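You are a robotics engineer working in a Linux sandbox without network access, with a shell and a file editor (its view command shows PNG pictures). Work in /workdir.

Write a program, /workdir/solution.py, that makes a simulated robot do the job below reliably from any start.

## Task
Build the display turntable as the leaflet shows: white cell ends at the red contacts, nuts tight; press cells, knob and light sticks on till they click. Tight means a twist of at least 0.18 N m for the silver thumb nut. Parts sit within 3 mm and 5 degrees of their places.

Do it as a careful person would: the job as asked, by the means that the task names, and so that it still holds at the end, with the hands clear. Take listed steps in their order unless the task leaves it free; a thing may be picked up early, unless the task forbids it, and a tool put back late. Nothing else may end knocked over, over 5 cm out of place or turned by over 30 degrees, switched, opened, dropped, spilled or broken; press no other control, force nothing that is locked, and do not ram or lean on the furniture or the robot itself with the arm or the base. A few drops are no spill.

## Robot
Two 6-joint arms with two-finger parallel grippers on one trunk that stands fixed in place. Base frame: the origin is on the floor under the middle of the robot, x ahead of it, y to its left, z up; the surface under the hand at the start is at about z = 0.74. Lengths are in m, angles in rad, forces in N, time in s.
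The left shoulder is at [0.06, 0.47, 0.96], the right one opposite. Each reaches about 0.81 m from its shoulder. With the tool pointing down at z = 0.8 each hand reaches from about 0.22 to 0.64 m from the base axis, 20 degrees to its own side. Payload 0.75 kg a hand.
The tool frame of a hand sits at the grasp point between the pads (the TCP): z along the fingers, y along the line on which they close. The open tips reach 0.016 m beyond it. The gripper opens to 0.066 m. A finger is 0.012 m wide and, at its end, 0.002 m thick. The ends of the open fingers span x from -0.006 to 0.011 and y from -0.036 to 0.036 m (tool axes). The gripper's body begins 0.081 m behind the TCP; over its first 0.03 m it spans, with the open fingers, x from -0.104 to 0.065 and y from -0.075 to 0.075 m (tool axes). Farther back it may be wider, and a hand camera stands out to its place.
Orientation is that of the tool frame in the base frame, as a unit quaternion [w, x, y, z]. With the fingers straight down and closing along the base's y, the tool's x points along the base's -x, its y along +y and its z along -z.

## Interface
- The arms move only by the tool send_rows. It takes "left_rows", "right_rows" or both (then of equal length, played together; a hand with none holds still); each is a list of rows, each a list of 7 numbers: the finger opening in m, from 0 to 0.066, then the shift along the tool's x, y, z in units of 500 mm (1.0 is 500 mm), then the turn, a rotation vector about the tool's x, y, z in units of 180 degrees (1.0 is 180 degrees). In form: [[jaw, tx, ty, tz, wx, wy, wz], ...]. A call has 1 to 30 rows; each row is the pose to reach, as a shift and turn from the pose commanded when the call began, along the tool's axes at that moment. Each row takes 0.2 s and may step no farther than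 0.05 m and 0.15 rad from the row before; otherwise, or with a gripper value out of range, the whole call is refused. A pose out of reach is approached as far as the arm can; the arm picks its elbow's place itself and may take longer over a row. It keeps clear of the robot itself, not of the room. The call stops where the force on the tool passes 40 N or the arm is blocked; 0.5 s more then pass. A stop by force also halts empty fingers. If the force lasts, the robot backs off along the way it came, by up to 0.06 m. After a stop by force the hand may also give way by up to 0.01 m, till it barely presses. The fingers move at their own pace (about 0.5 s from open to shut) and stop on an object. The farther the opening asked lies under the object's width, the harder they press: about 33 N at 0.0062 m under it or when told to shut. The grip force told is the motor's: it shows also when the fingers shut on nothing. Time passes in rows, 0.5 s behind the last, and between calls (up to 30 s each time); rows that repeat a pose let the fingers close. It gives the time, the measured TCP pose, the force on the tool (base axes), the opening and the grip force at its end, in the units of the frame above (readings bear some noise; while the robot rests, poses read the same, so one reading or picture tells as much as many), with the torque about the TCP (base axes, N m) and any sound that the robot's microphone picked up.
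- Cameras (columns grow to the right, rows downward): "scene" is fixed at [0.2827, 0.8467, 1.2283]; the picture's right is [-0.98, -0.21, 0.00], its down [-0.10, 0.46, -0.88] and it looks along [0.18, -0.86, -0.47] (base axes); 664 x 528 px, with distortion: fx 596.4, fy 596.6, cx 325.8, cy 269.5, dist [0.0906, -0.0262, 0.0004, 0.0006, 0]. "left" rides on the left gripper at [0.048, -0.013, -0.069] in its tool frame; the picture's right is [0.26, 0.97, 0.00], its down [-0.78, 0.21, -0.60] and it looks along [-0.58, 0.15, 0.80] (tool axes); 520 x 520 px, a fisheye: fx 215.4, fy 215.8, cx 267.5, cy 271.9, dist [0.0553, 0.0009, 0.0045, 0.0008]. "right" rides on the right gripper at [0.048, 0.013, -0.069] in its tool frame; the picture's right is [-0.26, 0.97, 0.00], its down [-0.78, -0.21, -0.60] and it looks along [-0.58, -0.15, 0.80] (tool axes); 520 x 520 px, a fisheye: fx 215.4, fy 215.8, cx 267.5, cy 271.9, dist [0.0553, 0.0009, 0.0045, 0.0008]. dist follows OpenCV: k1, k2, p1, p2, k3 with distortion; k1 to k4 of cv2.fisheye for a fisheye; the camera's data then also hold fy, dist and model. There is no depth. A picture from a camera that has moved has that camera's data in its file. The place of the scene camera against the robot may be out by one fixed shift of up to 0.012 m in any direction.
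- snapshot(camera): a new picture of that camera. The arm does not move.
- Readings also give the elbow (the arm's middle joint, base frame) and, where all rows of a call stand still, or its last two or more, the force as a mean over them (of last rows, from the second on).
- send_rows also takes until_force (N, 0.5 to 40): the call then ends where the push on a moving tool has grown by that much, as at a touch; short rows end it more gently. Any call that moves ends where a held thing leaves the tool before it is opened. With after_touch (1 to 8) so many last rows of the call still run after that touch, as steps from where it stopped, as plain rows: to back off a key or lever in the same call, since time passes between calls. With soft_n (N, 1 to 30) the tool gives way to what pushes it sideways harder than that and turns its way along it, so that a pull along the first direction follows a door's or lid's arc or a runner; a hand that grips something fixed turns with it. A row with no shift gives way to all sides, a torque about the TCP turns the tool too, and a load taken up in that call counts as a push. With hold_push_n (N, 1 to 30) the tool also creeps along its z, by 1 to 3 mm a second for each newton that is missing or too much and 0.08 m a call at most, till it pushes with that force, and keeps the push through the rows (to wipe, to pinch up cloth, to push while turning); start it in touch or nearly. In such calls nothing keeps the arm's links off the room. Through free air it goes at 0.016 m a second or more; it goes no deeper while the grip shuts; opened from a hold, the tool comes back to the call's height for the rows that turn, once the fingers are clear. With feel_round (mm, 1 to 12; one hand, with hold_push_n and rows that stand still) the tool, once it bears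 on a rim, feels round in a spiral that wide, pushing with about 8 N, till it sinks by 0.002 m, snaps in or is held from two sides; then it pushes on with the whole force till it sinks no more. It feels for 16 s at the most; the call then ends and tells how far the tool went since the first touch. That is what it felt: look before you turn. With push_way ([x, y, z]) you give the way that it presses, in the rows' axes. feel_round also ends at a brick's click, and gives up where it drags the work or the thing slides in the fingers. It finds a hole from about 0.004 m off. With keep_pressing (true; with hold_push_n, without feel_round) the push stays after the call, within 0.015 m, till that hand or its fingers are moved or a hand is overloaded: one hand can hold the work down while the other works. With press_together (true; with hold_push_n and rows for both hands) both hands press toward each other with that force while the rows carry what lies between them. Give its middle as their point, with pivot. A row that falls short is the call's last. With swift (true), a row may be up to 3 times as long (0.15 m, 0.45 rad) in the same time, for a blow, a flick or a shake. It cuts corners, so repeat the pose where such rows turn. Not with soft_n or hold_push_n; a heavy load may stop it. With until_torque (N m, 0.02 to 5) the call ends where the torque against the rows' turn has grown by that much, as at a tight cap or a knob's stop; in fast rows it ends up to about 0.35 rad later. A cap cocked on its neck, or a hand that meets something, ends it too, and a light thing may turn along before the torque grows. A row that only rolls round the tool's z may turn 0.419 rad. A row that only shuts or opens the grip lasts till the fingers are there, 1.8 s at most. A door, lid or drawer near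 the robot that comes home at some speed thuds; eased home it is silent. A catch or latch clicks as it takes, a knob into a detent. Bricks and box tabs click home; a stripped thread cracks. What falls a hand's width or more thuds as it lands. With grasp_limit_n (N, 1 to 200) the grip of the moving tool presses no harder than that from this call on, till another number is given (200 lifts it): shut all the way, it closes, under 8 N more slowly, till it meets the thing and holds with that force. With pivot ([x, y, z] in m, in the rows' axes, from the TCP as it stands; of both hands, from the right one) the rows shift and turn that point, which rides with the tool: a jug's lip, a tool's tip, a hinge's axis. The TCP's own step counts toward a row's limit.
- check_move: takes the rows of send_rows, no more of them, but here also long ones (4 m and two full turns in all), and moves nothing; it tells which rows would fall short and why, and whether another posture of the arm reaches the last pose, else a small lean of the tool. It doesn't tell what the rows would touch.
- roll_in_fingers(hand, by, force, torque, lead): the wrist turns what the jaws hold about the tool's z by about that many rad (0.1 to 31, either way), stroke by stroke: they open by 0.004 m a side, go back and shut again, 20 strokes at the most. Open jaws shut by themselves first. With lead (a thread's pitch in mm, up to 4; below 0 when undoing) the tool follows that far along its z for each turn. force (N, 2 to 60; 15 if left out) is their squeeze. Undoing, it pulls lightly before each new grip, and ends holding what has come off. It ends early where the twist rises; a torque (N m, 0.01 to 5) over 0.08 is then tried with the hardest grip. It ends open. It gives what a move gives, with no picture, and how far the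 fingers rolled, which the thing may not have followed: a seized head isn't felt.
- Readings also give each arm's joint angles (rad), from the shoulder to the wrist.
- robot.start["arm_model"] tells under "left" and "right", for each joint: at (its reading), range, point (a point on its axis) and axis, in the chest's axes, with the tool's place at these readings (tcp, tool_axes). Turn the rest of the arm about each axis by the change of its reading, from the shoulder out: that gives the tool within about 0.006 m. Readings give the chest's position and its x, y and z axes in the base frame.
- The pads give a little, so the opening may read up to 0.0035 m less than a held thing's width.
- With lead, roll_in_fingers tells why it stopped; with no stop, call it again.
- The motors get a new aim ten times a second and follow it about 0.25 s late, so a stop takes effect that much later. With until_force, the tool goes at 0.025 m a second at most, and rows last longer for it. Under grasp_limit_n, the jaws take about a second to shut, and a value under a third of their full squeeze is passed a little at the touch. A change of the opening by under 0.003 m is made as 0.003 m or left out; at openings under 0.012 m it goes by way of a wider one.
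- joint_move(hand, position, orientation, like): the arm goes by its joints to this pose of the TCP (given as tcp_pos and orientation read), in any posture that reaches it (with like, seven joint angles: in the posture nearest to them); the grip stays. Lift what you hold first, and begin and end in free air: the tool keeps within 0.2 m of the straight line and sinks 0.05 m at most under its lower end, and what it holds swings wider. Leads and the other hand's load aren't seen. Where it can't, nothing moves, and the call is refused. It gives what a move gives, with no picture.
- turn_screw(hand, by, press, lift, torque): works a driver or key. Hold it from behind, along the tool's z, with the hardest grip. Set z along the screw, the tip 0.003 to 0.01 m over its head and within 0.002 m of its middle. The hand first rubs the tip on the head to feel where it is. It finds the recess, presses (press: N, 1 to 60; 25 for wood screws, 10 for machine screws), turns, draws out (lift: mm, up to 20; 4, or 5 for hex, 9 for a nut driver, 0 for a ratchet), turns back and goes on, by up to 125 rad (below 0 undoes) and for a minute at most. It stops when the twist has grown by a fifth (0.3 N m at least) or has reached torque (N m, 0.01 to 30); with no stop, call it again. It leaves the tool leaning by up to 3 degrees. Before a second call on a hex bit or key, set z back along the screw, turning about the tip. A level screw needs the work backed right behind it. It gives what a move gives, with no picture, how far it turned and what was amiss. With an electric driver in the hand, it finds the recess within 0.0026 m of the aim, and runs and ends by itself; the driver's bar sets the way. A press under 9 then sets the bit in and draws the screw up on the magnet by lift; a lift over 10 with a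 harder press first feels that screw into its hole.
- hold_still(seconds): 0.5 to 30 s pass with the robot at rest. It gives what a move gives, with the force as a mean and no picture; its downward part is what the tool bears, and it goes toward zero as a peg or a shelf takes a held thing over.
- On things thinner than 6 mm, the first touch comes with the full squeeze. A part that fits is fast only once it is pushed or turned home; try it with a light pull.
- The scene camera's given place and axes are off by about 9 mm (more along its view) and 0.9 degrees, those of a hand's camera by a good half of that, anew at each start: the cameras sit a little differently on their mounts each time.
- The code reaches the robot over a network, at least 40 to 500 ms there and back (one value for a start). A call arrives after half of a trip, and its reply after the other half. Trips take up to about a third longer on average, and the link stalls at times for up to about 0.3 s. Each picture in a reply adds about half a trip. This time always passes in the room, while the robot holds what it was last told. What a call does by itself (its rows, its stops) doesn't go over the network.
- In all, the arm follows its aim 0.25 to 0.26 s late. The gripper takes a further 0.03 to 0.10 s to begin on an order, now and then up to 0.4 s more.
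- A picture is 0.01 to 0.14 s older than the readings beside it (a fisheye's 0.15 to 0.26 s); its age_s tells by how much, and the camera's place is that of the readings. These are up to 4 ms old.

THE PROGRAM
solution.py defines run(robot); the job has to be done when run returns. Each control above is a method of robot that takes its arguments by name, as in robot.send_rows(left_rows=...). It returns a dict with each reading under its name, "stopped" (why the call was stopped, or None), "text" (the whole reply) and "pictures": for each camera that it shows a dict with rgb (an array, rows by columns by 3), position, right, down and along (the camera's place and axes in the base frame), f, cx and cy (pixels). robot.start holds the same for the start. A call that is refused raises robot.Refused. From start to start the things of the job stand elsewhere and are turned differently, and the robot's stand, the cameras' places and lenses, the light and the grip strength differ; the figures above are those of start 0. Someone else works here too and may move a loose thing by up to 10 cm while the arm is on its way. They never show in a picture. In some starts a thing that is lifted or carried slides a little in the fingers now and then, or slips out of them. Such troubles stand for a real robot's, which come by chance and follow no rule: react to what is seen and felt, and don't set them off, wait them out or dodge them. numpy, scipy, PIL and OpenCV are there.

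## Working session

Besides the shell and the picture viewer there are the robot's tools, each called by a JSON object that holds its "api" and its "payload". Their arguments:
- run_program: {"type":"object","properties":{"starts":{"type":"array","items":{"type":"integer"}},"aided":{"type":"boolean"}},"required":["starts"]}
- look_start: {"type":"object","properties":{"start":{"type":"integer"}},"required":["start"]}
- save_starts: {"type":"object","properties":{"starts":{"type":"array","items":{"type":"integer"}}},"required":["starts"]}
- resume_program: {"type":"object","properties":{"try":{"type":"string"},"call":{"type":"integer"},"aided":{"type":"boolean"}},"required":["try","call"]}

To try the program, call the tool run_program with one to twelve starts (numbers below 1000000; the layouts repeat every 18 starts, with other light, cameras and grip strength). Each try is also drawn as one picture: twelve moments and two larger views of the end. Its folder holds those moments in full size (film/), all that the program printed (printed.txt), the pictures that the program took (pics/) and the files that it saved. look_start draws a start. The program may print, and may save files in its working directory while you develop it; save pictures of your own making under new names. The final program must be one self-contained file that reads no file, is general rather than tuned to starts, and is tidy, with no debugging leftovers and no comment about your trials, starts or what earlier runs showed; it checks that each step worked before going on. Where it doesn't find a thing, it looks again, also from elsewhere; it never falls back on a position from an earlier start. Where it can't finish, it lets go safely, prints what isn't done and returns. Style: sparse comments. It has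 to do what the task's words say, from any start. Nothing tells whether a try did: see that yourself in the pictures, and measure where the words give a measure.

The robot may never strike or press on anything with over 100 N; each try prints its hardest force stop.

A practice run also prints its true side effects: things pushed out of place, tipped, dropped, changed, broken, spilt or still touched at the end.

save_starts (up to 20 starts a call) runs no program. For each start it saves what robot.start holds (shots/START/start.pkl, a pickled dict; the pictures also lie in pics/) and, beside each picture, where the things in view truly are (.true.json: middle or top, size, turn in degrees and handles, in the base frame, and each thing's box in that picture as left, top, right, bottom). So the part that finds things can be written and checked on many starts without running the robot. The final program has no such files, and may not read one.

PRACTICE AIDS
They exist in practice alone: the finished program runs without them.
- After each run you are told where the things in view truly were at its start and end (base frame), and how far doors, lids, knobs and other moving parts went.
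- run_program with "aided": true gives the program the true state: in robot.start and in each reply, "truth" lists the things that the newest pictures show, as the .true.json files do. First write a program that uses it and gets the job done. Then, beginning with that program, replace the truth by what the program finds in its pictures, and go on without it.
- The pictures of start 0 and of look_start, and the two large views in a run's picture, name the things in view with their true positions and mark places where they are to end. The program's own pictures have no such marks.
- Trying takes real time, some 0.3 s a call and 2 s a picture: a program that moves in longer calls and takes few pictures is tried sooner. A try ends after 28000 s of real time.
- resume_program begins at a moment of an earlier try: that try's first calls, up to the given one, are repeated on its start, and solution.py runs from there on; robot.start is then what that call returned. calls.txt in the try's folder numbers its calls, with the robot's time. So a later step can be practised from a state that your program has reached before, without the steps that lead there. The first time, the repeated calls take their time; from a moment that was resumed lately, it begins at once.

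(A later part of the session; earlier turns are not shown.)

```bash
cd /workdir; cat src/g_spot.py src/j_bench.py
```

```text
# ---------------------------------------------------------------- finding things

TONES = np.array([[0.33, 0.34, 0.33], [1.5, -1.5, 0.0], [0.6, 0.6, -1.2]], np.float32)


def tones(rgb):
    """Logarithmic brightness and colour, in which light and colour cast are mere offsets."""
    return np.log(np.asarray(rgb, np.float32) + 0.08) @ TONES.T


def lattice(centre, count, step, z):
    ticks = np.arange(-count, count + 1) * step
    return np.stack(np.broadcast_arrays(centre[0] + ticks[:, None], centre[1] + ticks, z), -1)


def open_pixels(view, known, floor=0.0):
    """Where the picture shows neither the fingers nor what the known bodies have above this floor."""
    (height, width), camera = view.rgb.shape[:2], view.hand.camera(view.q)
    rays = view.lens.rays(np.stack(np.meshgrid(np.arange(0.5, width, 2), np.arange(0.5, height, 2)), -1).reshape(-1, 2))
    free, rays = view.clear(rays), rays @ camera[:3, :3].T
    for body, T in known:
        corners = unit(apply(T, body.corners()) - camera[:3, 3])
        middle = unit(corners.mean(0))
        near = np.flatnonzero(free & (rays @ middle > (corners @ middle).min()))
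        depth = body.cast(apply(inv(T), camera[:3, 3]), rays[near] @ T[:3, :3])[0]
        free[near] = (depth == 9) | (camera[2, 3] + depth * rays[near, 2] < floor)
    free = cv2.erode(free.reshape(height // 2, width // 2).astype(np.float32), np.ones((3, 3)))
    return cv2.resize(free, (width, height))


def spectra(values, weight, shape):
    layers = np.dstack([np.ones(weight.shape), (values ** 2).sum(-1), values]) * weight[..., None]
    return fft.rfft2(layers.transpose(2, 0, 1).astype(np.float32), shape)


def likeness(image, pattern, window, shape, places):
    """How well the pattern matches at each place (1 at best), over the part of its window that is in sight."""
    a, b = image, spectra(pattern, window, shape).conj()
    products = np.array([a[0] * b[0], a[1] * b[0] + a[0] * b[1], (a[2:] * b[2:]).sum(0), *(a[2:] * b[0]), *(a[0] * b[2:])])
    count, squares, shared, *sums = fft.irfft2(products, shape)[:, :places, :places]
    count, sums = np.maximum(count, 1), np.array(sums)
    spread = squares - (sums ** 2).sum(0) / count
    shared = shared - (sums[:3] * sums[3:]).sum(0) / count
    return 2 * shared / (spread + 0.01 * count) * np.clip(3 * count / window.sum() - 0.6, 0, 1)


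def spot(view, body, rests, grounds, centre, reach, known=()):
    """Likely poses of a body within reach of centre, best first, each with its likeness.

    rests are its possible poses over the origin, grounds the colours that it may lie on."""
    camera, corners = view.hand.camera(view.q), apply(rests[0], body.corners())
    eye, free = camera[:3, 3], open_pixels(view, known, corners[:, 2].min() + 2.5 * MM)
    z, rise, radius = corners[:, 2].mean(), np.ptp(corners[:, 2]) / 2, norm(corners[:, :2]).max()
    step = max(radius / 16, rise / 12, 1.2 * MM)
    blur = max(0.4 * step * view.lens.f[0] / norm(np.r_[centre[:2], z] - eye), 0.5)
    picture = tones(cv2.GaussianBlur(view.rgb, (0, 0), blur) * (0.75 / np.percentile(view.rgb, 92)))
    tiles = int(reach * rise / (2.2 * step * (eye[2] - z))) + 1
    half, found = int(reach / tiles / step) + 1, []
    for i, j in np.ndindex(tiles, tiles):
        middle = np.r_[centre[:2] + (2 * np.array([i, j]) + 1 - tiles) * reach / tiles, 0]
        slant = norm((middle - eye)[:2]) / (eye[2] - z)
        size = int((radius + rise * min(slant, 2)) / step) + 4
        uv = view.lens.project(apply(inv(camera), lattice(middle, half + size, step, z)))
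        seen = sample(free, uv)
        if slant > 2 or seen.mean() < 0.1:
            continue
        shape, scores = [fft.next_fast_len(len(uv), True)] * 2, []
        image, rays = spectra(sample(picture, uv), seen, shape), unit(lattice(middle, size, step, z) - eye)
        for rest in rests:
            T = pose(middle) @ rest
            depth, colour = body.cast(apply(inv(T), eye), rays.reshape(-1, 3) @ T[:3, :3])
            inside = (depth < 9).reshape(rays.shape[:2])
            window = cv2.dilate(inside.astype(np.uint8), cv2.getStructuringElement(cv2.MORPH_ELLIPSE, (9, 9)))
            patterns = [cv2.GaussianBlur(np.where(inside[..., None], colour.reshape(rays.shape), ground), (0, 0), 0.7) for ground in grounds]
            scores.append(np.max([likeness(image, tones(pattern), window, shape, 2 * half + 1) for pattern in patterns], 0))
        best, which = np.max(scores, 0), np.argmax(scores, 0)
        for a, b in np.argwhere((best > 0.25) & (best >= cv2.dilate(best, np.ones((7, 7))))):
            found.append((best[a, b], pose(middle + np.array([a - half, b - half, 0]) * step) @ rests[which[a, b]]))
    return distinct(found, radius)


def evidence(view, body, T, others):
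    """How much better the picture is explained with the body at T than without it (1 at best)."""
    back = inv(view.hand.camera(view.q))
    corners = view.lens.project(apply(back @ T, body.corners()))
    step = max(np.ptp(corners, axis=0).max() / 44, 1)
    uv = np.stack(np.meshgrid(*map(np.arange, corners.min(0) - 5 * step, corners.max(0) + 5 * step, (step, step))), -1)
    rays = view.lens.rays(uv).reshape(-1, 3)
    behind, without = view.colours(rays, staged(view, others))
    depth, colour = view.colours(rays, [(body, back @ T)])
    inside, clear = (depth < behind).reshape(uv.shape[:2]), view.clear(rays).reshape(uv.shape[:2])
    if (inside & clear).sum() < 20:
        return 0.0
    window = clear & (cv2.dilate(inside.astype(np.uint8), np.ones((7, 7))) > 0)
    seen = sample(cv2.GaussianBlur(view.rgb, (0, 0), 0.7 * step), uv) * (0.75 / np.percentile(view.rgb, 92))
    models = np.where(inside.reshape(-1, 1), colour, without), without
    present, absent = [(tones(seen) - tones(cv2.GaussianBlur(model.reshape(seen.shape), (0, 0), 1.0)))[window].var(0).sum() for model in models]
    return 1 - (present + 0.002) / (absent + 0.002)


def distinct(found, spacing):
    kept = []
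    for score, T in sorted(found, key=lambda item: -item[0]):
        if all(norm((T - other)[:2, 3]) > spacing for _, other in kept):
            kept.append((score, T))
    return kept


def headings(T, period, step):
    """T turned about the vertical in steps over period degrees."""
    return [pose(R=rot_z(a * DEG)) @ T for a in range(0, period, step)]


def table_edge(view, y, known):
    """Where the bright table begins, along the line at y."""
    points = lattice((0.3, y), 80, 2 * MM, TABLE_Z)[:, 60:100]
    uv = view.lens.project(apply(inv(view.hand.camera(view.q)), points))
    seen = sample(open_pixels(view, known), uv)
    level = (sample(view.rgb, uv).mean(-1) * seen).sum(1) / (seen.sum(1) + 1e-6)
    rise = np.where(np.minimum(seen.mean(1)[6:], seen.mean(1)[:-6]) > 0.3, level[6:] - level[:-6], 0)
    return points[rise.argmax() + 3, 0, 0] if rise.max() > 0.3 * level[rise.argmax() + 6] else None


# ---------------------------------------------------------------- the bench

MIDDLE = np.array([0.46, 0.03, TABLE_Z])
CALIBRATION_VIEWS = [(-0.1, 0, 0.17, 0, 0), (-0.02, 0, 0.13, 0.55, 0), (-0.06, 0.04, 0.15, 0.1, 1.6),
                     (-0.06, -0.04, 0.15, 0.3, -1.6), (-0.2, 0, 0.17, 0.7, 0), (-0.08, 0, 0.12, 0, 0.3)]
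GLANCES = np.array([(0, 0, 0), (0.09, 0, 0), (-0.05, 0.07, 0), (-0.05, -0.07, 0)])


def reaching(hand, p, tilt=0.0, spin=0.0):
    """Tool pose at p that leans no more than it must."""
    for lean in np.arange(tilt, 1.1, 0.02):
        T = hand.aimed(p, lean, spin)
        q = inverse(hand.sign, T)
        if q is not None and q[2] > 0.6:
            return T
    return hand.raised(T, 0)


def watching(hand, point, distance, tilt=0.25, spin=0.0):
    """Tool pose from which the camera has the point in the clear part of its picture."""
    for lean in np.arange(tilt, 1.2, 0.04):
        T = hand.aimed(point, lean, spin)
        T[:3, 3] -= T[:3, :3] @ (hand.mount[:3, 3] + distance * np.array([-0.12, 0, 1]))
        q = inverse(hand.sign, T)
        if q is not None and q[2] > 0.55:
            break
    T[0, 3] += max(TRUNK_X + 0.01 - wrist(T)[0], 0)
    return hand.raised(T, 0)


def on_floor(p):
    return np.array([p[0], p[1], TABLE_Z])


class Bench:
    """What stands where on the table, and the way of the hands over it."""

    def __init__(self, robot):
        self.robot, self.hands = robot, {side: Hand(robot, side) for side in ('left', 'right')}
        self.rig, self.loose, self.held, self.out = Rig(), [], None, set()
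        self.front, self.gap, self.rejected = None, None, []
        self.last_seen, self.astray = MIDDLE, False

    def scene(self):
        return self.rig.scene() + [(PARTS[name].body, T) for name, T in self.loose]

    def places(self, kind):
        return [T for name, T in self.loose if name == kind]

    def route(self, hand, T):
        """The way to T, just high enough to pass over everything."""
        load = np.array([[0, 0, 0.018]])
        if self.held and self.held[0] is hand:
            load = np.vstack([load, apply(inv(self.held[2]), self.held[1].body.corners())])
        load = np.vstack([load @ at[:3, :3].T for at in (hand.tool, T)])
        line, top = np.linspace(hand.tool[:2, 3], T[:2, 3], 20), TABLE_Z + (0.035 if self.gap else 0.105)
        for body, at in self.scene():
            corners = apply(at, body.corners())
            middle = corners[:, :2].mean(0)
            if norm(line - middle).min() < norm(corners[:, :2] - middle).max() + norm(load[:, :2]).max() + 0.04:
                top = max(top, corners[:, 2].max())
        return hand.route(T, top + 0.018 - load[:, 2].min())

    def park(self, *hands):
        hands = [hand for hand in hands if hand.side in self.out]
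        if hands:
            play({hand: hand.plan(self.route(hand, hand.home)) for hand in hands})
        self.out -= {hand.side for hand in hands}

    def travel(self, hand, T):
        self.park(*(other for other in self.hands.values() if other is not hand))
        self.out.add(hand.side)
        hand.follow(self.route(hand, T))

    def watch(self, hand, point, distance, tilt=0.25, spin=0.0):
        self.travel(hand, watching(hand, point, distance, tilt, spin))
        return hand.look()

    def find_base(self, hand, centre):
        for aside in GLANCES:
            found = self.rig.search(self.watch(hand, on_floor(centre) + aside, 0.34), centre + aside, 0.17)
            if found:
                self.rig.T = found.T
                return
        raise Trouble('the base is nowhere to be seen')

    def calibrate(self):
        """Learns the true posture of both arms from views of the base."""
        for _ in range(3):
            self.find_base(self.hands['right'], MIDDLE)
            sights = []
            for hand in self.hands['right'], self.hands['left']:
                out = unit((self.rig.T[:3, 3] - shoulder(hand.sign)) * [1, 1, 0])
                for k, (along, across, height, tilt, spin) in enumerate(CALIBRATION_VIEWS):
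                    p = on_floor(self.rig.T[:3, 3]) + along * out + across * np.cross(UP, out) + height * UP
                    self.travel(hand, reaching(hand, p, tilt, spin))
                    view = hand.look()
                    found = self.rig.fit(view, self.rig.T, 9, 2.5)
                    if found.score < 0.6:
                        found = self.rig.search(view, self.rig.T[:3, 3], 0.08) or found
                    found = self.rig.fit(view, found.T, 3, 1.5)
                    if found.score > 0.5:
                        sights.append((hand, view.q, found.seen))
                        self.rig.T, miss = calibrate(self.hands.values(), sights)
            note('calibrated', len(sights), miss, self.rig.T[:2, 3], yaw_of(self.rig.T) / DEG)
            if len(sights) > 9 and miss < 3:
                return
        raise Trouble('the cameras cannot be calibrated')

    def missing(self, kind):
        return max(sum(name == kind for name, _ in STEPS), 1) - self.rig.count(kind) - len(self.places(kind))

    def ground(self, p):
        """How far the table, tray or base under a point lies over a tray's floor."""
        floors = [(0, T, (0.164, 0.129)) for kind, T in self.loose if not PARTS[kind].grips]
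        floors.append((0.046 if self.rig.count('deck') else 0.001, self.rig.T, (0.105, 0.085)))
        return max([-0.004] + [z for z, T, half in floors if np.all(np.abs(apply(inv(T), p)[:2]) < half)])

    def weigh(self, view, body, T, shift, turn):
        """The merit and pose of a body fitted near T, in a list that is empty where the fit is not credible."""
        scene, eye = self.scene(), view.hand.camera(view.q)[:3, 3]
        fit = locate(view, body, T, shift, turn, scene)
        ray = unit(apply(fit.T, [body.corners().mean(0)]) - eye)
        taken = any(body.cast(apply(inv(at), eye), ray @ at[:3, :3])[0] < 9 for other, at in scene if other is body)
        if taken or fit.score < 0.45 or fit.count < 21:
            return []
        doubt = 0.3 * sum(norm((fit.T - other)[:2, 3]) < 0.02 for other in self.rejected)
        return [(fit.score + 0.5 * max(evidence(view, body, fit.T, scene), -0.6) - doubt, fit.T)]

    def detect(self, views, kind, centre, reach, level=0.0):
        """Weighed poses of what the views show of a missing kind of part near centre, this far over the trays."""
        part, wanted = PARTS[kind], self.missing(kind)
        known = [item for item in self.scene() if item[0] not in (LEFT_TRAY, RIGHT_TRAY)]
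        grounds = [PLY] if level else [WOOD, SLATE if part.side == 'left' else GREY][:2 if part.grips else 1]
        rise, lean = (5, 3) if kind in ('deck', 'platter') else (0.3, 0.2) if part.grips else (0.05, 0.02)
        rests, found = [lifted(T, level) for T in part.rests], []
        for view in views if wanted > 0 else ():
            for _, T in spot(view, part.body, rests, grounds, centre, reach, known)[:wanted + (6 if kind == 'stick' else 2)]:
                if rise == 0.3 and self.gap:
                    ray = apply(T, part.body.corners().mean(0)) - view.hand.camera(view.q)[:3, 3]
                    T = pose(ray / ray[2] * (self.ground(T[:3, 3]) - level)) @ T
                found += self.weigh(view, part.body, T, [3, 3, rise], [lean, lean, 6 if len(rests) > 1 else 0.1])
        return found

    def adopt(self, kind, found):
        if found: note('found', kind, *[f'{s:.2f}@{T[0, 3] / MM:.0f},{T[1, 3] / MM:.0f},{T[2, 3] / MM:.0f}' for s, T in distinct(found, 0.02)[:self.missing(kind) + 1]])
        self.loose[:0] = [(kind, T) for _, T in distinct(found, 0.02)[:self.missing(kind)]]

    def survey(self, hand):
        """Finds a hand's tray and the parts on it."""
        kinds, tray = [kind for kind, part in PARTS.items() if part.side == hand.side], f'{hand.side} tray'
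        for aside in GLANCES:
            centre = np.array([0.44, 0.02 + 0.29 * hand.sign, TABLE_Z]) + aside
            views = [self.watch(hand, centre, 0.38)]
            for kind in kinds[:kinds.index(tray) + 1]:
                self.adopt(kind, self.detect(views, kind, centre + [0.04, 0, 0], 0.18 if kind == tray else 0.27))
            if self.places(tray):
                break
        else:
            raise Trouble(f'the {tray} is nowhere to be seen')
        centre = self.places(tray)[0][:3, 3]
        views.append(self.watch(hand, centre + [0.07, 0, 0], 0.3))
        for kind in kinds:
            self.adopt(kind, self.detect(views, kind, centre, 0.24))

    def measure_lane(self, hand):
        """Finds the room between the trays, and how near the table's edge a foot of the base may come."""
        right, left = (apply(self.places(kind)[0], PARTS[kind].body.corners()) for kind in ('right tray', 'left tray'))
        self.gap = right[:, 1].max(), left[:, 1].min()
        for x in (0.29, 0.33, 0.25):
            edge = table_edge(self.watch(hand, on_floor((x, np.mean(self.gap))), 0.3, 0.1), np.mean(self.gap), self.scene())
            if edge is not None:
                break
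        else:
            edge = max(left[:, 0].min(), right[:, 0].min()) - 0.03
        self.front = max(edge + 0.01, 0.29)
        trays = [(PARTS[kind].body, T) for kind, T in self.loose if not PARTS[kind].grips]
        for hand in self.hands.values():
            hand.setting = [(TABLE, pose([edge - TABLE.lo[0, 0], 0, TABLE_Z])), *trays]
        note('lane', self.gap, edge, left[:, 0].min(), right[:, 0].min())

    def explore(self):
        for hand in self.hands.values():
            hand.jump(hand.joints(lifted(hand.home, 0.03)))
        self.calibrate()
        for hand in self.hands.values():
            self.survey(hand)
        self.measure_lane(self.hands['right'])

    def search(self, kind, near):
        """Looks for a part around near, then on its tray and around the base, each time from another side."""
        part, base, found = PARTS[kind], self.rig.T[:3, 3], []
        seats = [lifted(self.rig.T @ at, part.entry / 2) for name, at in STEPS[len(self.rig.built):] if name == kind]
        for aside, spin in zip(GLANCES, (0, 0, 0.9, -0.9)):
            for centre in near + aside, self.places(f'{part.side} tray')[0][:3, 3] + aside, base + aside:
                view = self.watch(self.hands['left' if centre[1] > 0 else 'right'], on_floor(centre), 0.28, 0.25, spin)
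                found += self.detect([view], kind, centre, 0.19)
                if norm((centre - base)[:2]) < 0.15:
                    found += self.detect([view], kind, base, 0.11, 0.046) if self.rig.count('deck') else []
                    found += [item for T in seats for item in self.weigh(view, part.body, T, [2, 2, part.entry / 2 / MM], 1.5)]
                if any(score > 0.85 for score, _ in found):
                    return self.adopt(kind, found)
            if any(score > 0.5 for score, _ in found):
                break
        if not found:
            raise Trouble(f'the {part.name} is nowhere to be seen')
        self.adopt(kind, found)

    def relocate(self):
        """Finds the base again, wherever it has got to."""
        free = [hand for hand in self.hands.values() if not (self.held and self.held[0] is hand)]
        hand = min(free, key=lambda hand: span(hand, self.rig.T))
        if not self.rig.see(self.watch(hand, self.rig.T[:3, 3], 0.25), 5, 2.5):
            self.find_base(hand, self.rig.T[:3, 3])
            self.rig.see(self.watch(hand, self.rig.T[:3, 3], 0.25), 5, 2.5)
```

```bash
cd /workdir; cat src/a_geom.py src/b_models.py src/h_parts.py
```

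```text
import cv2
import numpy as np
from scipy import fft
from scipy.optimize import least_squares
from scipy.spatial import ConvexHull
from scipy.spatial.transform import Rotation

MM = 1e-3
DEG = np.pi / 180
UP = np.array([0.0, 0.0, 1.0])


class Trouble(Exception):
    """A step that cannot be finished."""


class Stopped(Trouble):
    """A move that the robot broke off."""


# ---------------------------------------------------------------- geometry

def rot(v):
    return Rotation.from_rotvec(np.array(v, float)).as_matrix()


def rotvec(R):
    return Rotation.from_matrix(R).as_rotvec()


def rot_y(a):
    return rot([0, a, 0])


def rot_z(a):
    return rot([0, 0, a])


def pose(p=(0, 0, 0), R=None):
    T = np.eye(4)
    T[:3, 3] = p
    if R is not None:
        T[:3, :3] = R
    return T


def inv(T):
    return pose(-T[:3, :3].T @ T[:3, 3], T[:3, :3].T)


def apply(T, P):
    return np.asarray(P) @ T[:3, :3].T + T[:3, 3]


def norm(v):
    return np.linalg.norm(v, axis=-1)


def unit(v):
    return v / (norm(v)[..., None] + 1e-12)


def wrap(a, period=2 * np.pi):
    return (a + period / 2) % period - period / 2


def yaw_of(T):
    return np.arctan2(T[1, 0], T[0, 0])


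def lean_of(T):
    return np.arccos(np.clip(T[2, 2], -1, 1))


def freedom(T, shift, turn):
    """Twists (6 x 6) of one standard deviation along and about the axes of frame T."""
    R, p = T[:3, :3], T[:3, 3]
    turns = R * (np.ones(3) * turn)
    return np.block([[R * (np.ones(3) * shift), np.cross(p, turns.T).T], [np.zeros((3, 3)), turns]])


def twisted(twist, T):
    """Frame T moved by a small twist, turning about its own origin."""
    p = T[:3, 3]
    return pose(p + twist[:3] + np.cross(twist[3:], p), rot(twist[3:]) @ T[:3, :3])


# ---------------------------------------------------------------- the kit (mm)

FLOOR = np.array([0.3, 0.28, 0.26])


def box(x0, x1, y0, y1, z0, z1, colour):
    return [min(x0, x1), min(y0, y1), z0, max(x0, x1), max(y0, y1), z1, 0, *colour]


def rod(x, y, r, z0, z1, colour):
    return [x - r, y - r, z0, x + r, y + r, z1, 1, *colour]


class Body:
    """Boxes and upright cylinders. Those given as vague hide what lies behind them, but show no edges."""

    def __init__(self, *pieces, vague=(), shade=0.55, step=3.0):
        a, self.sharp = np.array([*pieces, *vague], float), len(pieces)
        self.lo, self.hi, self.round, self.colour = a[:, :3] * MM, a[:, 3:6] * MM, a[:, 6] > 0, a[:, 7:]
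        self.shade, self.step, self.marks = shade, step * MM, None

    def cast(self, origin, rays):
        """Distance and colour of what each ray hits."""
        rays = np.where(np.abs(rays) < 1e-9, 1e-9, rays).astype(np.float32)
        lo, hi = (self.lo - origin).astype(np.float32), (self.hi - origin).astype(np.float32)
        near, far = [], []
        for k in range(3):
            a, b = lo[:, k] / rays[:, [k]], hi[:, k] / rays[:, [k]]
            near.append(np.minimum(a, b))
            far.append(np.maximum(a, b))
        enter, leave = np.maximum(near[0], near[1]), np.minimum(far[0], far[1])
        middle, radius = (lo + hi)[self.round, :2] / 2, (hi - lo)[self.round, 0] / 2
        flat = (rays[:, :2] ** 2).sum(1, keepdims=True)
        t = rays[:, :2] @ middle.T / flat
        half = t * t - ((middle ** 2).sum(1) - radius ** 2) / flat
        half = np.where(half > 0, np.sqrt(np.abs(half)), -1)
        enter[:, self.round], leave[:, self.round] = t - half, t + half
        first = np.maximum(enter, near[2])
        first[(first > np.minimum(leave, far[2])) | (first < 0)] = 9
        hit = np.arange(len(rays)), first.argmin(1)
        return first[hit], self.colour[hit[1]] * np.where(near[2][hit] > enter[hit], 1, self.shade)[:, None]

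    def distance(self, points):
        """Roughly how far the nearest of the points is from the body."""
        offset, half = points[:, None] - (self.lo + self.hi) / 2, (self.hi - self.lo) / 2
        gap = np.abs(offset) - half
        flat = np.where(self.round, norm(offset[..., :2]) - half[:, 0], gap[..., :2].max(-1))
        return np.maximum(flat, gap[..., 2]).min()

    def pieces(self, shift):
        """Its sharp and its vague pieces, shifted."""
        return np.split(np.c_[(self.lo + shift) / MM, (self.hi + shift) / MM, self.round, self.colour], [self.sharp])

    def corners(self):
        lo, hi = self.lo.min(0), self.hi.max(0)
        return np.array([(x, y, z) for x in (lo[0], hi[0]) for y in (lo[1], hi[1]) for z in (lo[2], hi[2])])

    def ticks(self, length):
        n = int(np.clip(length / self.step, 1, 12 + length / self.step / 2))
        return (np.arange(n) + 0.5) / n

    def fixed_marks(self):
        marks = []
        for i, size in enumerate(self.hi - self.lo):
            levels = (0, 1) if size[2] > 0.5 * MM else (1,)
            if self.round[i]:
                for a in self.ticks(max(np.pi * size[0], 14 * self.step)) * 2 * np.pi:
                    c, s = np.cos(a), np.sin(a)
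                    marks += [[i, 0.5 + c / 2, 0.5 + s / 2, z, -s, c, 0] for z in levels]
                continue
            for t in self.ticks(size[0]):
                marks += [[i, t, y, z, 1, 0, 0] for y in (0, 1) for z in levels]
            for t in self.ticks(size[1]):
                marks += [[i, x, t, z, 0, 1, 0] for x in (0, 1) for z in levels]
            for t in self.ticks(size[2]) if size[2] > 4 * MM else ():
                marks += [[i, x, y, t, 0, 0, 1] for x in (0, 1) for y in (0, 1)]
        return marks

    def outline(self, eye):
        """Points and tangents of all edges, and of the cylinders' silhouettes as seen from eye."""
        if self.marks is None:
            self.marks = np.array(self.fixed_marks())
        size, marks = self.hi - self.lo, [self.marks]
        for i in np.flatnonzero(self.round & (size[:, 2] > 2 * MM)):
            to_eye = (eye - self.lo[i] - size[i] / 2)[:2]
            spread = np.arccos(min(size[i, 0] / 2 / norm(to_eye), 1))
            for a in np.arctan2(to_eye[1], to_eye[0]) + np.array([-spread, spread]):
                marks.append([[i, 0.5 + np.cos(a) / 2, 0.5 + np.sin(a) / 2, t, 0, 0, 1] for t in self.ticks(size[i, 2])])
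        marks = np.vstack(marks)
        marks = marks[marks[:, 0] < self.sharp]
        i = marks[:, 0].astype(int)
        return self.lo[i] + size[i] * marks[:, 1:4], marks[:, 4:]


WOOD, PLY, PLATE, STEEL = (0.8, 0.72, 0.56), (0.8, 0.62, 0.38), (0.4, 0.43, 0.47), (0.48, 0.48, 0.48)
BLACK, WHITE, RED, HOLE = (0.1, 0.1, 0.1), (0.9, 0.9, 0.86), (0.65, 0.12, 0.1), (0.12, 0.09, 0.06)
YELLOW, TEAL, BLUE, GREEN = (0.8, 0.65, 0.12), (0.1, 0.45, 0.42), (0.15, 0.3, 0.7), (0.2, 0.55, 0.25)
ORANGE, CREAM, SILVER = (0.9, 0.45, 0.14), (0.8, 0.77, 0.62), (0.65, 0.64, 0.6)
GREY, SLATE, GLOSS = (0.42, 0.42, 0.41), (0.33, 0.42, 0.5), (0.2, 0.2, 0.2)

SIDES = (-1, 1)
POSTS = [(90 * i, 68 * j) for i in SIDES for j in SIDES]
PINS = {'orange': (0, 0), 'blue': (22.5, 39), 'green': (58.4, 42.8)}
CRADLE, BEDS = (67.25, -4.3), [(-68, 22), (-68, -22)]
POCKETS, PEGS, SHAFT, SLOT = [(44, 0), (0, 44), (-44, 0), (0, -44)], [(-88, 0), (88, 0)], (40, -70), (0, 74.5)


def frame(x, y, a, b, wall, z0, z1, colour=BLACK):
    return [piece for k in SIDES for piece in (box(x + k * a, x + k * (a + wall), y - b - wall, y + b + wall, z0, z1, colour),
                                               box(x - a, x + a, y + k * b, y + k * (b + wall), z0, z1, colour))]


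def tray(colour):
    return Body(box(-163.7, 163.7, -128.7, 128.7, 0, 4, colour), *frame(0, 0, 163.7, 128.7, 2.6, 0, 11.5, colour), shade=0.7, step=5)


def cradle(x, y):
    ends = [box(x - 17.6, x + 17.6, y + 30 * j, y + 32.6 * j, 5, 12.5, BLACK) for j in SIDES]
    return ends + [box(x + 15 * i, x + 17.6 * i, y + 12.4 * j, y + 30 * j, 5, 12.5, BLACK) for i in SIDES for j in SIDES]


def cell_holder(x, y):
    contacts = [box(x + 26.1 * i, x + 29.6 * i, y - 7.5, y + 7.5, 5, 26.8, RED if i > 0 else BLACK) for i in SIDES]
    clips = [box(x + 16.3 * i, x + 21.8 * i, y + 13.45 * j, y + 16 * j, 5, 22, BLACK) for i in SIDES for j in SIDES]
    return [box(x - 22, x + 22, y - 7, y + 7, 5, 9.2, BLACK), *contacts, *clips]


def idler(radius, colour):
    return Body(rod(0, 0, radius, 0, 7, colour), rod(0, 0, 7.9, 7, 19.8, colour), rod(0, 0, 3.25, 19.8, 19.85, BLACK), step=2)


TABLE = Body(box(-2000, 2000, -2000, 2000, -20, 0, WOOD))
LEFT_TRAY, RIGHT_TRAY = tray(SLATE), tray(GREY)
BASE = Body(box(-105, 105, -85, 85, 0, 5, PLATE), box(-35, 35, -79, -65, 5, 5.2, WHITE),
            *[rod(*at, *size, STEEL) for at in POSTS for size in ((6.9, 5, 45), (2.85, 45, 59))],
            *[rod(*at, *size, STEEL) for at in PINS.values() for size in ((5.9, 5, 23), (2.85, 23, 39))],
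            *cradle(*CRADLE), *cell_holder(*BEDS[0]), *cell_holder(*BEDS[1]))
DECK = Body(box(-105, 105, -85, 85, 0, 5, PLY), rod(0, 0, 14.9, 5, 15.7, BLACK), *frame(*SLOT, 56.2, 2.7, 2.85, 5, 14.5),
            *[rod(*at, 3.6, 5, 5.05, HOLE) for at in POSTS],
            *[piece for x, y in POCKETS for piece in frame(x, y, *((8.7, 7.45) if x else (7.45, 8.7)), 2.85, 5, 9.5)],
            *[rod(*at, 8.8, 5, 8.1, BLACK) for at in PEGS], rod(*SHAFT, 7, 5, 7.8, STEEL), rod(*SHAFT, 2.6, 7.8, 17.6, STEEL),
            vague=[rod(*at, 3.55, 8.1, 16, GLOSS) for at in PEGS])
MOTOR = Body(box(-29, 29, -13.9, 13.9, 0, 15, YELLOW), box(-24.4, 2.3, -10.3, 10.3, 15, 15.1, WHITE),
             rod(20.5, 0, 7.9, 15, 24.8, WHITE), step=2)
CELL = Body(rod(0, 0, 12.5, -24.7, 10.5, TEAL), rod(0, 0, 13.1, 10.5, 24.2, WHITE), shade=0.9, step=2)
ORANGE_GEAR = Body(rod(0, 0, 30.1, 0, 7, ORANGE), rod(0, 0, 7.9, 7, 45, ORANGE), shade=1, step=2)
BLUE_GEAR, GREEN_GEAR = idler(15.4, BLUE), idler(21.4, GREEN)
NUT = Body(rod(0, 0, 12.2, 15.8, 16, SILVER), rod(0, 0, 3, 16, 16.05, BLACK), vague=[rod(0, 0, 6, 0, 6, SILVER)], step=2)
WHEEL = Body(rod(0, 0, 6.85, -7.6, 7.6, RED), shade=1, step=1.5)
KNOB = Body(rod(0, 0, 9.95, 0, 15.8, GLOSS), shade=0.5, step=2)
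PLATTER = Body(rod(0, 0, 62.8, 0, 6, WHITE), rod(0, 0, 21.7, 6, 23.7, WHITE), rod(0, 0, 19.6, 23.7, 24, GLOSS), shade=1)
STICK = Body(rod(0, 0, 8.8, 0, 18.6, BLACK), rod(0, 0, 7.9, 18.6, 59.4, CREAM), rod(0, 0, 8.15, 59.4, 62.3, BLACK), shade=0.8, step=1.5)
BACKDROP = Body(box(-54.9, 54.9, -1.95, 1.95, 0, 99.7, GREEN), shade=1, step=2)


# ---------------------------------------------------------------- parts and grips

PINCH = np.array([2, 0, 10]) * MM
FINGER_RINGS = [(16, -3, 9, 2.5), (11, -5, 10, 5), (6, -7, 11, 7), (0, -9, 12, 9), (-7, -12, 13, 12), (-14, -14, 15, 15),
                (-22, -17, 17, 19), (-32, -21, 19, 28), (-44, -25, 22, 39), (-58, -28, 23, 39)]
PALM = [(x, y, -81) for x in np.linspace(-104, 65, 14) for y in np.linspace(-75, 75, 11)]
PALM += [(x, y, -62) for x in (40, 52, 64) for y in (-26, -13, 0, 13, 26)]
LYING = pose(R=rot_y(np.pi / 2))


def gripper_points(jaw):
    fingers = [(x, side * (jaw / MM / 2 + y), z) for z, x0, x1, thick in FINGER_RINGS
               for x in np.linspace(x0, x1, 3 if z > -10 else 5) for y in (thick / 3, thick) for side in SIDES]
    return np.array(fingers + PALM) * MM


def grip(x, y, floor, heading=0, tilt=0):
    """Tool pose that pinches at (x, y) with the fingertips at the height floor (mm, degrees)."""
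    R = rot_z(heading * DEG) @ rot_y(-tilt * DEG) @ TOOL_DOWN
    drop = 7 * np.cos(tilt * DEG) + max(6 * np.sin(tilt * DEG), -4 * np.sin(tilt * DEG))
    return pose(np.array([x, y, floor + drop]) * MM - R @ PINCH, R)


def squared(hold, planned):
    """The hold once the pads have centred the part and turned its faces to theirs."""
    side, pinch = planned[:3, 1], apply(hold, PINCH)
    R = rot(np.cross(hold[:3, 1], side)) @ hold[:3, :3]
    return pose(pinch - side * (side @ (pinch - planned[:3, 3])) - R @ PINCH, R)


def turns(*degrees):
    return [pose(R=rot_z(a * DEG)) for a in degrees]


def lifted(T, height):
    return pose(T[:3, 3] + height * UP, T[:3, :3])


def resting(height, period=1, step=1, lay=np.eye(4)):
    """The poses in which a thing may lie this high (mm) over the table."""
    return headings(lifted(TABLE_TOP, height * MM) @ lay, period, step)


class Part:
    """A kind of part. Its grips are tool poses in its frame, its twins the turns that leave it as it is.

    It meets its seat entry mm above it, and can be seated about leeway mm beyond an upright hand's reach.
    One that has to click is pushed with up to click newtons while it is held."""

    def __init__(self, name, side, body, rests, width=0, grips=(), twins=(), entry=0, leeway=0, click=0):
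        self.name, self.side, self.body, self.rests, self.width = name, side, body, rests, width * MM
        self.grips, self.twins, self.entry, self.leeway, self.click = grips, twins, entry * MM, leeway * MM, click
        self.ajar, self.tall = self.width + (0.007 if width > 10 else 0.028), bool(body.hi[:, 2].max() > 0.055)

    def fills(self, width):
        return max(self.width - 4.5 * MM, 1 * MM) < width < self.width + 2.5 * MM


ROUND, ROLLS, TILTS = turns(*range(0, 360, 15)), turns(0, -8, 8, -16, 16), range(0, 40, 4)
BOTH_WAYS = [(heading, tilt) for heading in (0, 180) for tilt in (0, 6, 12, 18, 24, -6, -12)]


def upright(floor):
    return [grip(0, 0, floor, 0, tilt) for tilt in TILTS]


def lying(floor):
    return [inv(LYING) @ grip(0, 0, floor, 90 + way, tilt) for way, tilt in BOTH_WAYS]


# Large things come first, as each is looked for in what the earlier ones leave of a picture.
PARTS = {
    'deck': Part('deck', 'left', DECK, resting(15, 360, 10), 30,
                 [grip(0, 0, 6.5, h, t) for h in range(0, 360, 15) for t in (0, 6, 12)], turns(0), 25, 40),
    'backdrop': Part('backdrop', 'left', BACKDROP, resting(4, 180, 15), 4,
                     [grip(x, 0, 85, *way) for x in (0, -25, 25) for way in BOTH_WAYS], turns(0, 180), 9.5, 50),
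    'left tray': Part('left tray', 'left', LEFT_TRAY, resting(0, 180, 6)),
    'nut': Part('thumb nut', 'left', NUT, resting(4), 25, [grip(0, 0, 4) @ pose([PINCH[0], 0, 0])], ROUND, 9, 12),
    'wheel': Part('wheel', 'left', WHEEL, resting(11, 180, 30, LYING), 16, lying(-1), ROLLS, 4.5, 60),
    'stick': Part('light stick', 'left', STICK, resting(4), 16, upright(23), ROUND, 8.3, 60, 29),
    'platter': Part('platter', 'right', PLATTER, resting(14), 43, upright(8.5), ROUND, 6.5, 100),
    'orange': Part('orange gear', 'right', ORANGE_GEAR, resting(4), 16, upright(24), ROUND, 17, 100),
    'right tray': Part('right tray', 'right', RIGHT_TRAY, resting(0, 180, 6)),
    'motor': Part('motor', 'right', MOTOR, resting(4, 360, 20), 28, [grip(-2, 0, 3.5, *way) for way in BOTH_WAYS], turns(0), 7.5, 40),
    'blue': Part('blue gear', 'right', BLUE_GEAR, resting(4), 16, upright(9), ROUND, 17, 100),
    'green': Part('green gear', 'right', GREEN_GEAR, resting(4), 16, upright(9), ROUND, 17, 100),
    'cell': Part('cell', 'right', CELL, resting(17, 360, 20, LYING), 49, lying(6.5), ROLLS, 17.6, 40, 13),
    'knob': Part('knob', 'right', KNOB, resting(4), 20, upright(3), ROUND, 9.8, 60, 17),
}


def span(hand, T):
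    return norm((T[:3, 3] - shoulder(hand.sign))[:2])


def strain(hand, T, rise):
    """How awkward it is for the arm to stand at T and to rise from there; infinite if it cannot."""
    low, high = inverse(hand.sign, T), inverse(hand.sign, lifted(T, rise))
    if low is None or high is None or min(low[2], high[2]) < 0.4 or wrist(T)[0] < TRUNK_X:
        return np.inf
    if np.any(low < JOINT_LOW + 0.12) or np.any(low > JOINT_HIGH - 0.12):
        return np.inf
    lean = np.arccos(min(-T[2, 2], 1))
    return (lean / 0.4) ** 2 + (low[5] / 2.8) ** 2 + (max(0.95 - min(low[2], high[2]), 0) / 0.35) ** 2


def crowding(T, points, scene):
    points = apply(T, points)
    room = min([points[:, 2].min() - TABLE_Z] + [body.distance(apply(inv(at), points)) for body, at in scene
                                                 if norm(at[:3, 3] - T[:3, 3]) < 0.26])
    return np.inf if room < 0.5 * MM else (max(6 * MM - room, 0) / (3 * MM)) ** 2


def best_twin(hand, part, T, hold, scene, rise, jaw):
    """Cost and pose of the twin of T that the hand takes best with this hold."""
    points, best = gripper_points(jaw), (np.inf, None)
    options = [(strain(hand, T @ twin @ hold, rise), T @ twin) for twin in part.twins]
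    for cost, twin in sorted(options, key=lambda option: option[0]):
        if cost < best[0]:
            cost += crowding(twin @ hold, points, scene)
            best = min(best, (cost, twin), key=lambda option: option[0])
    return best
```

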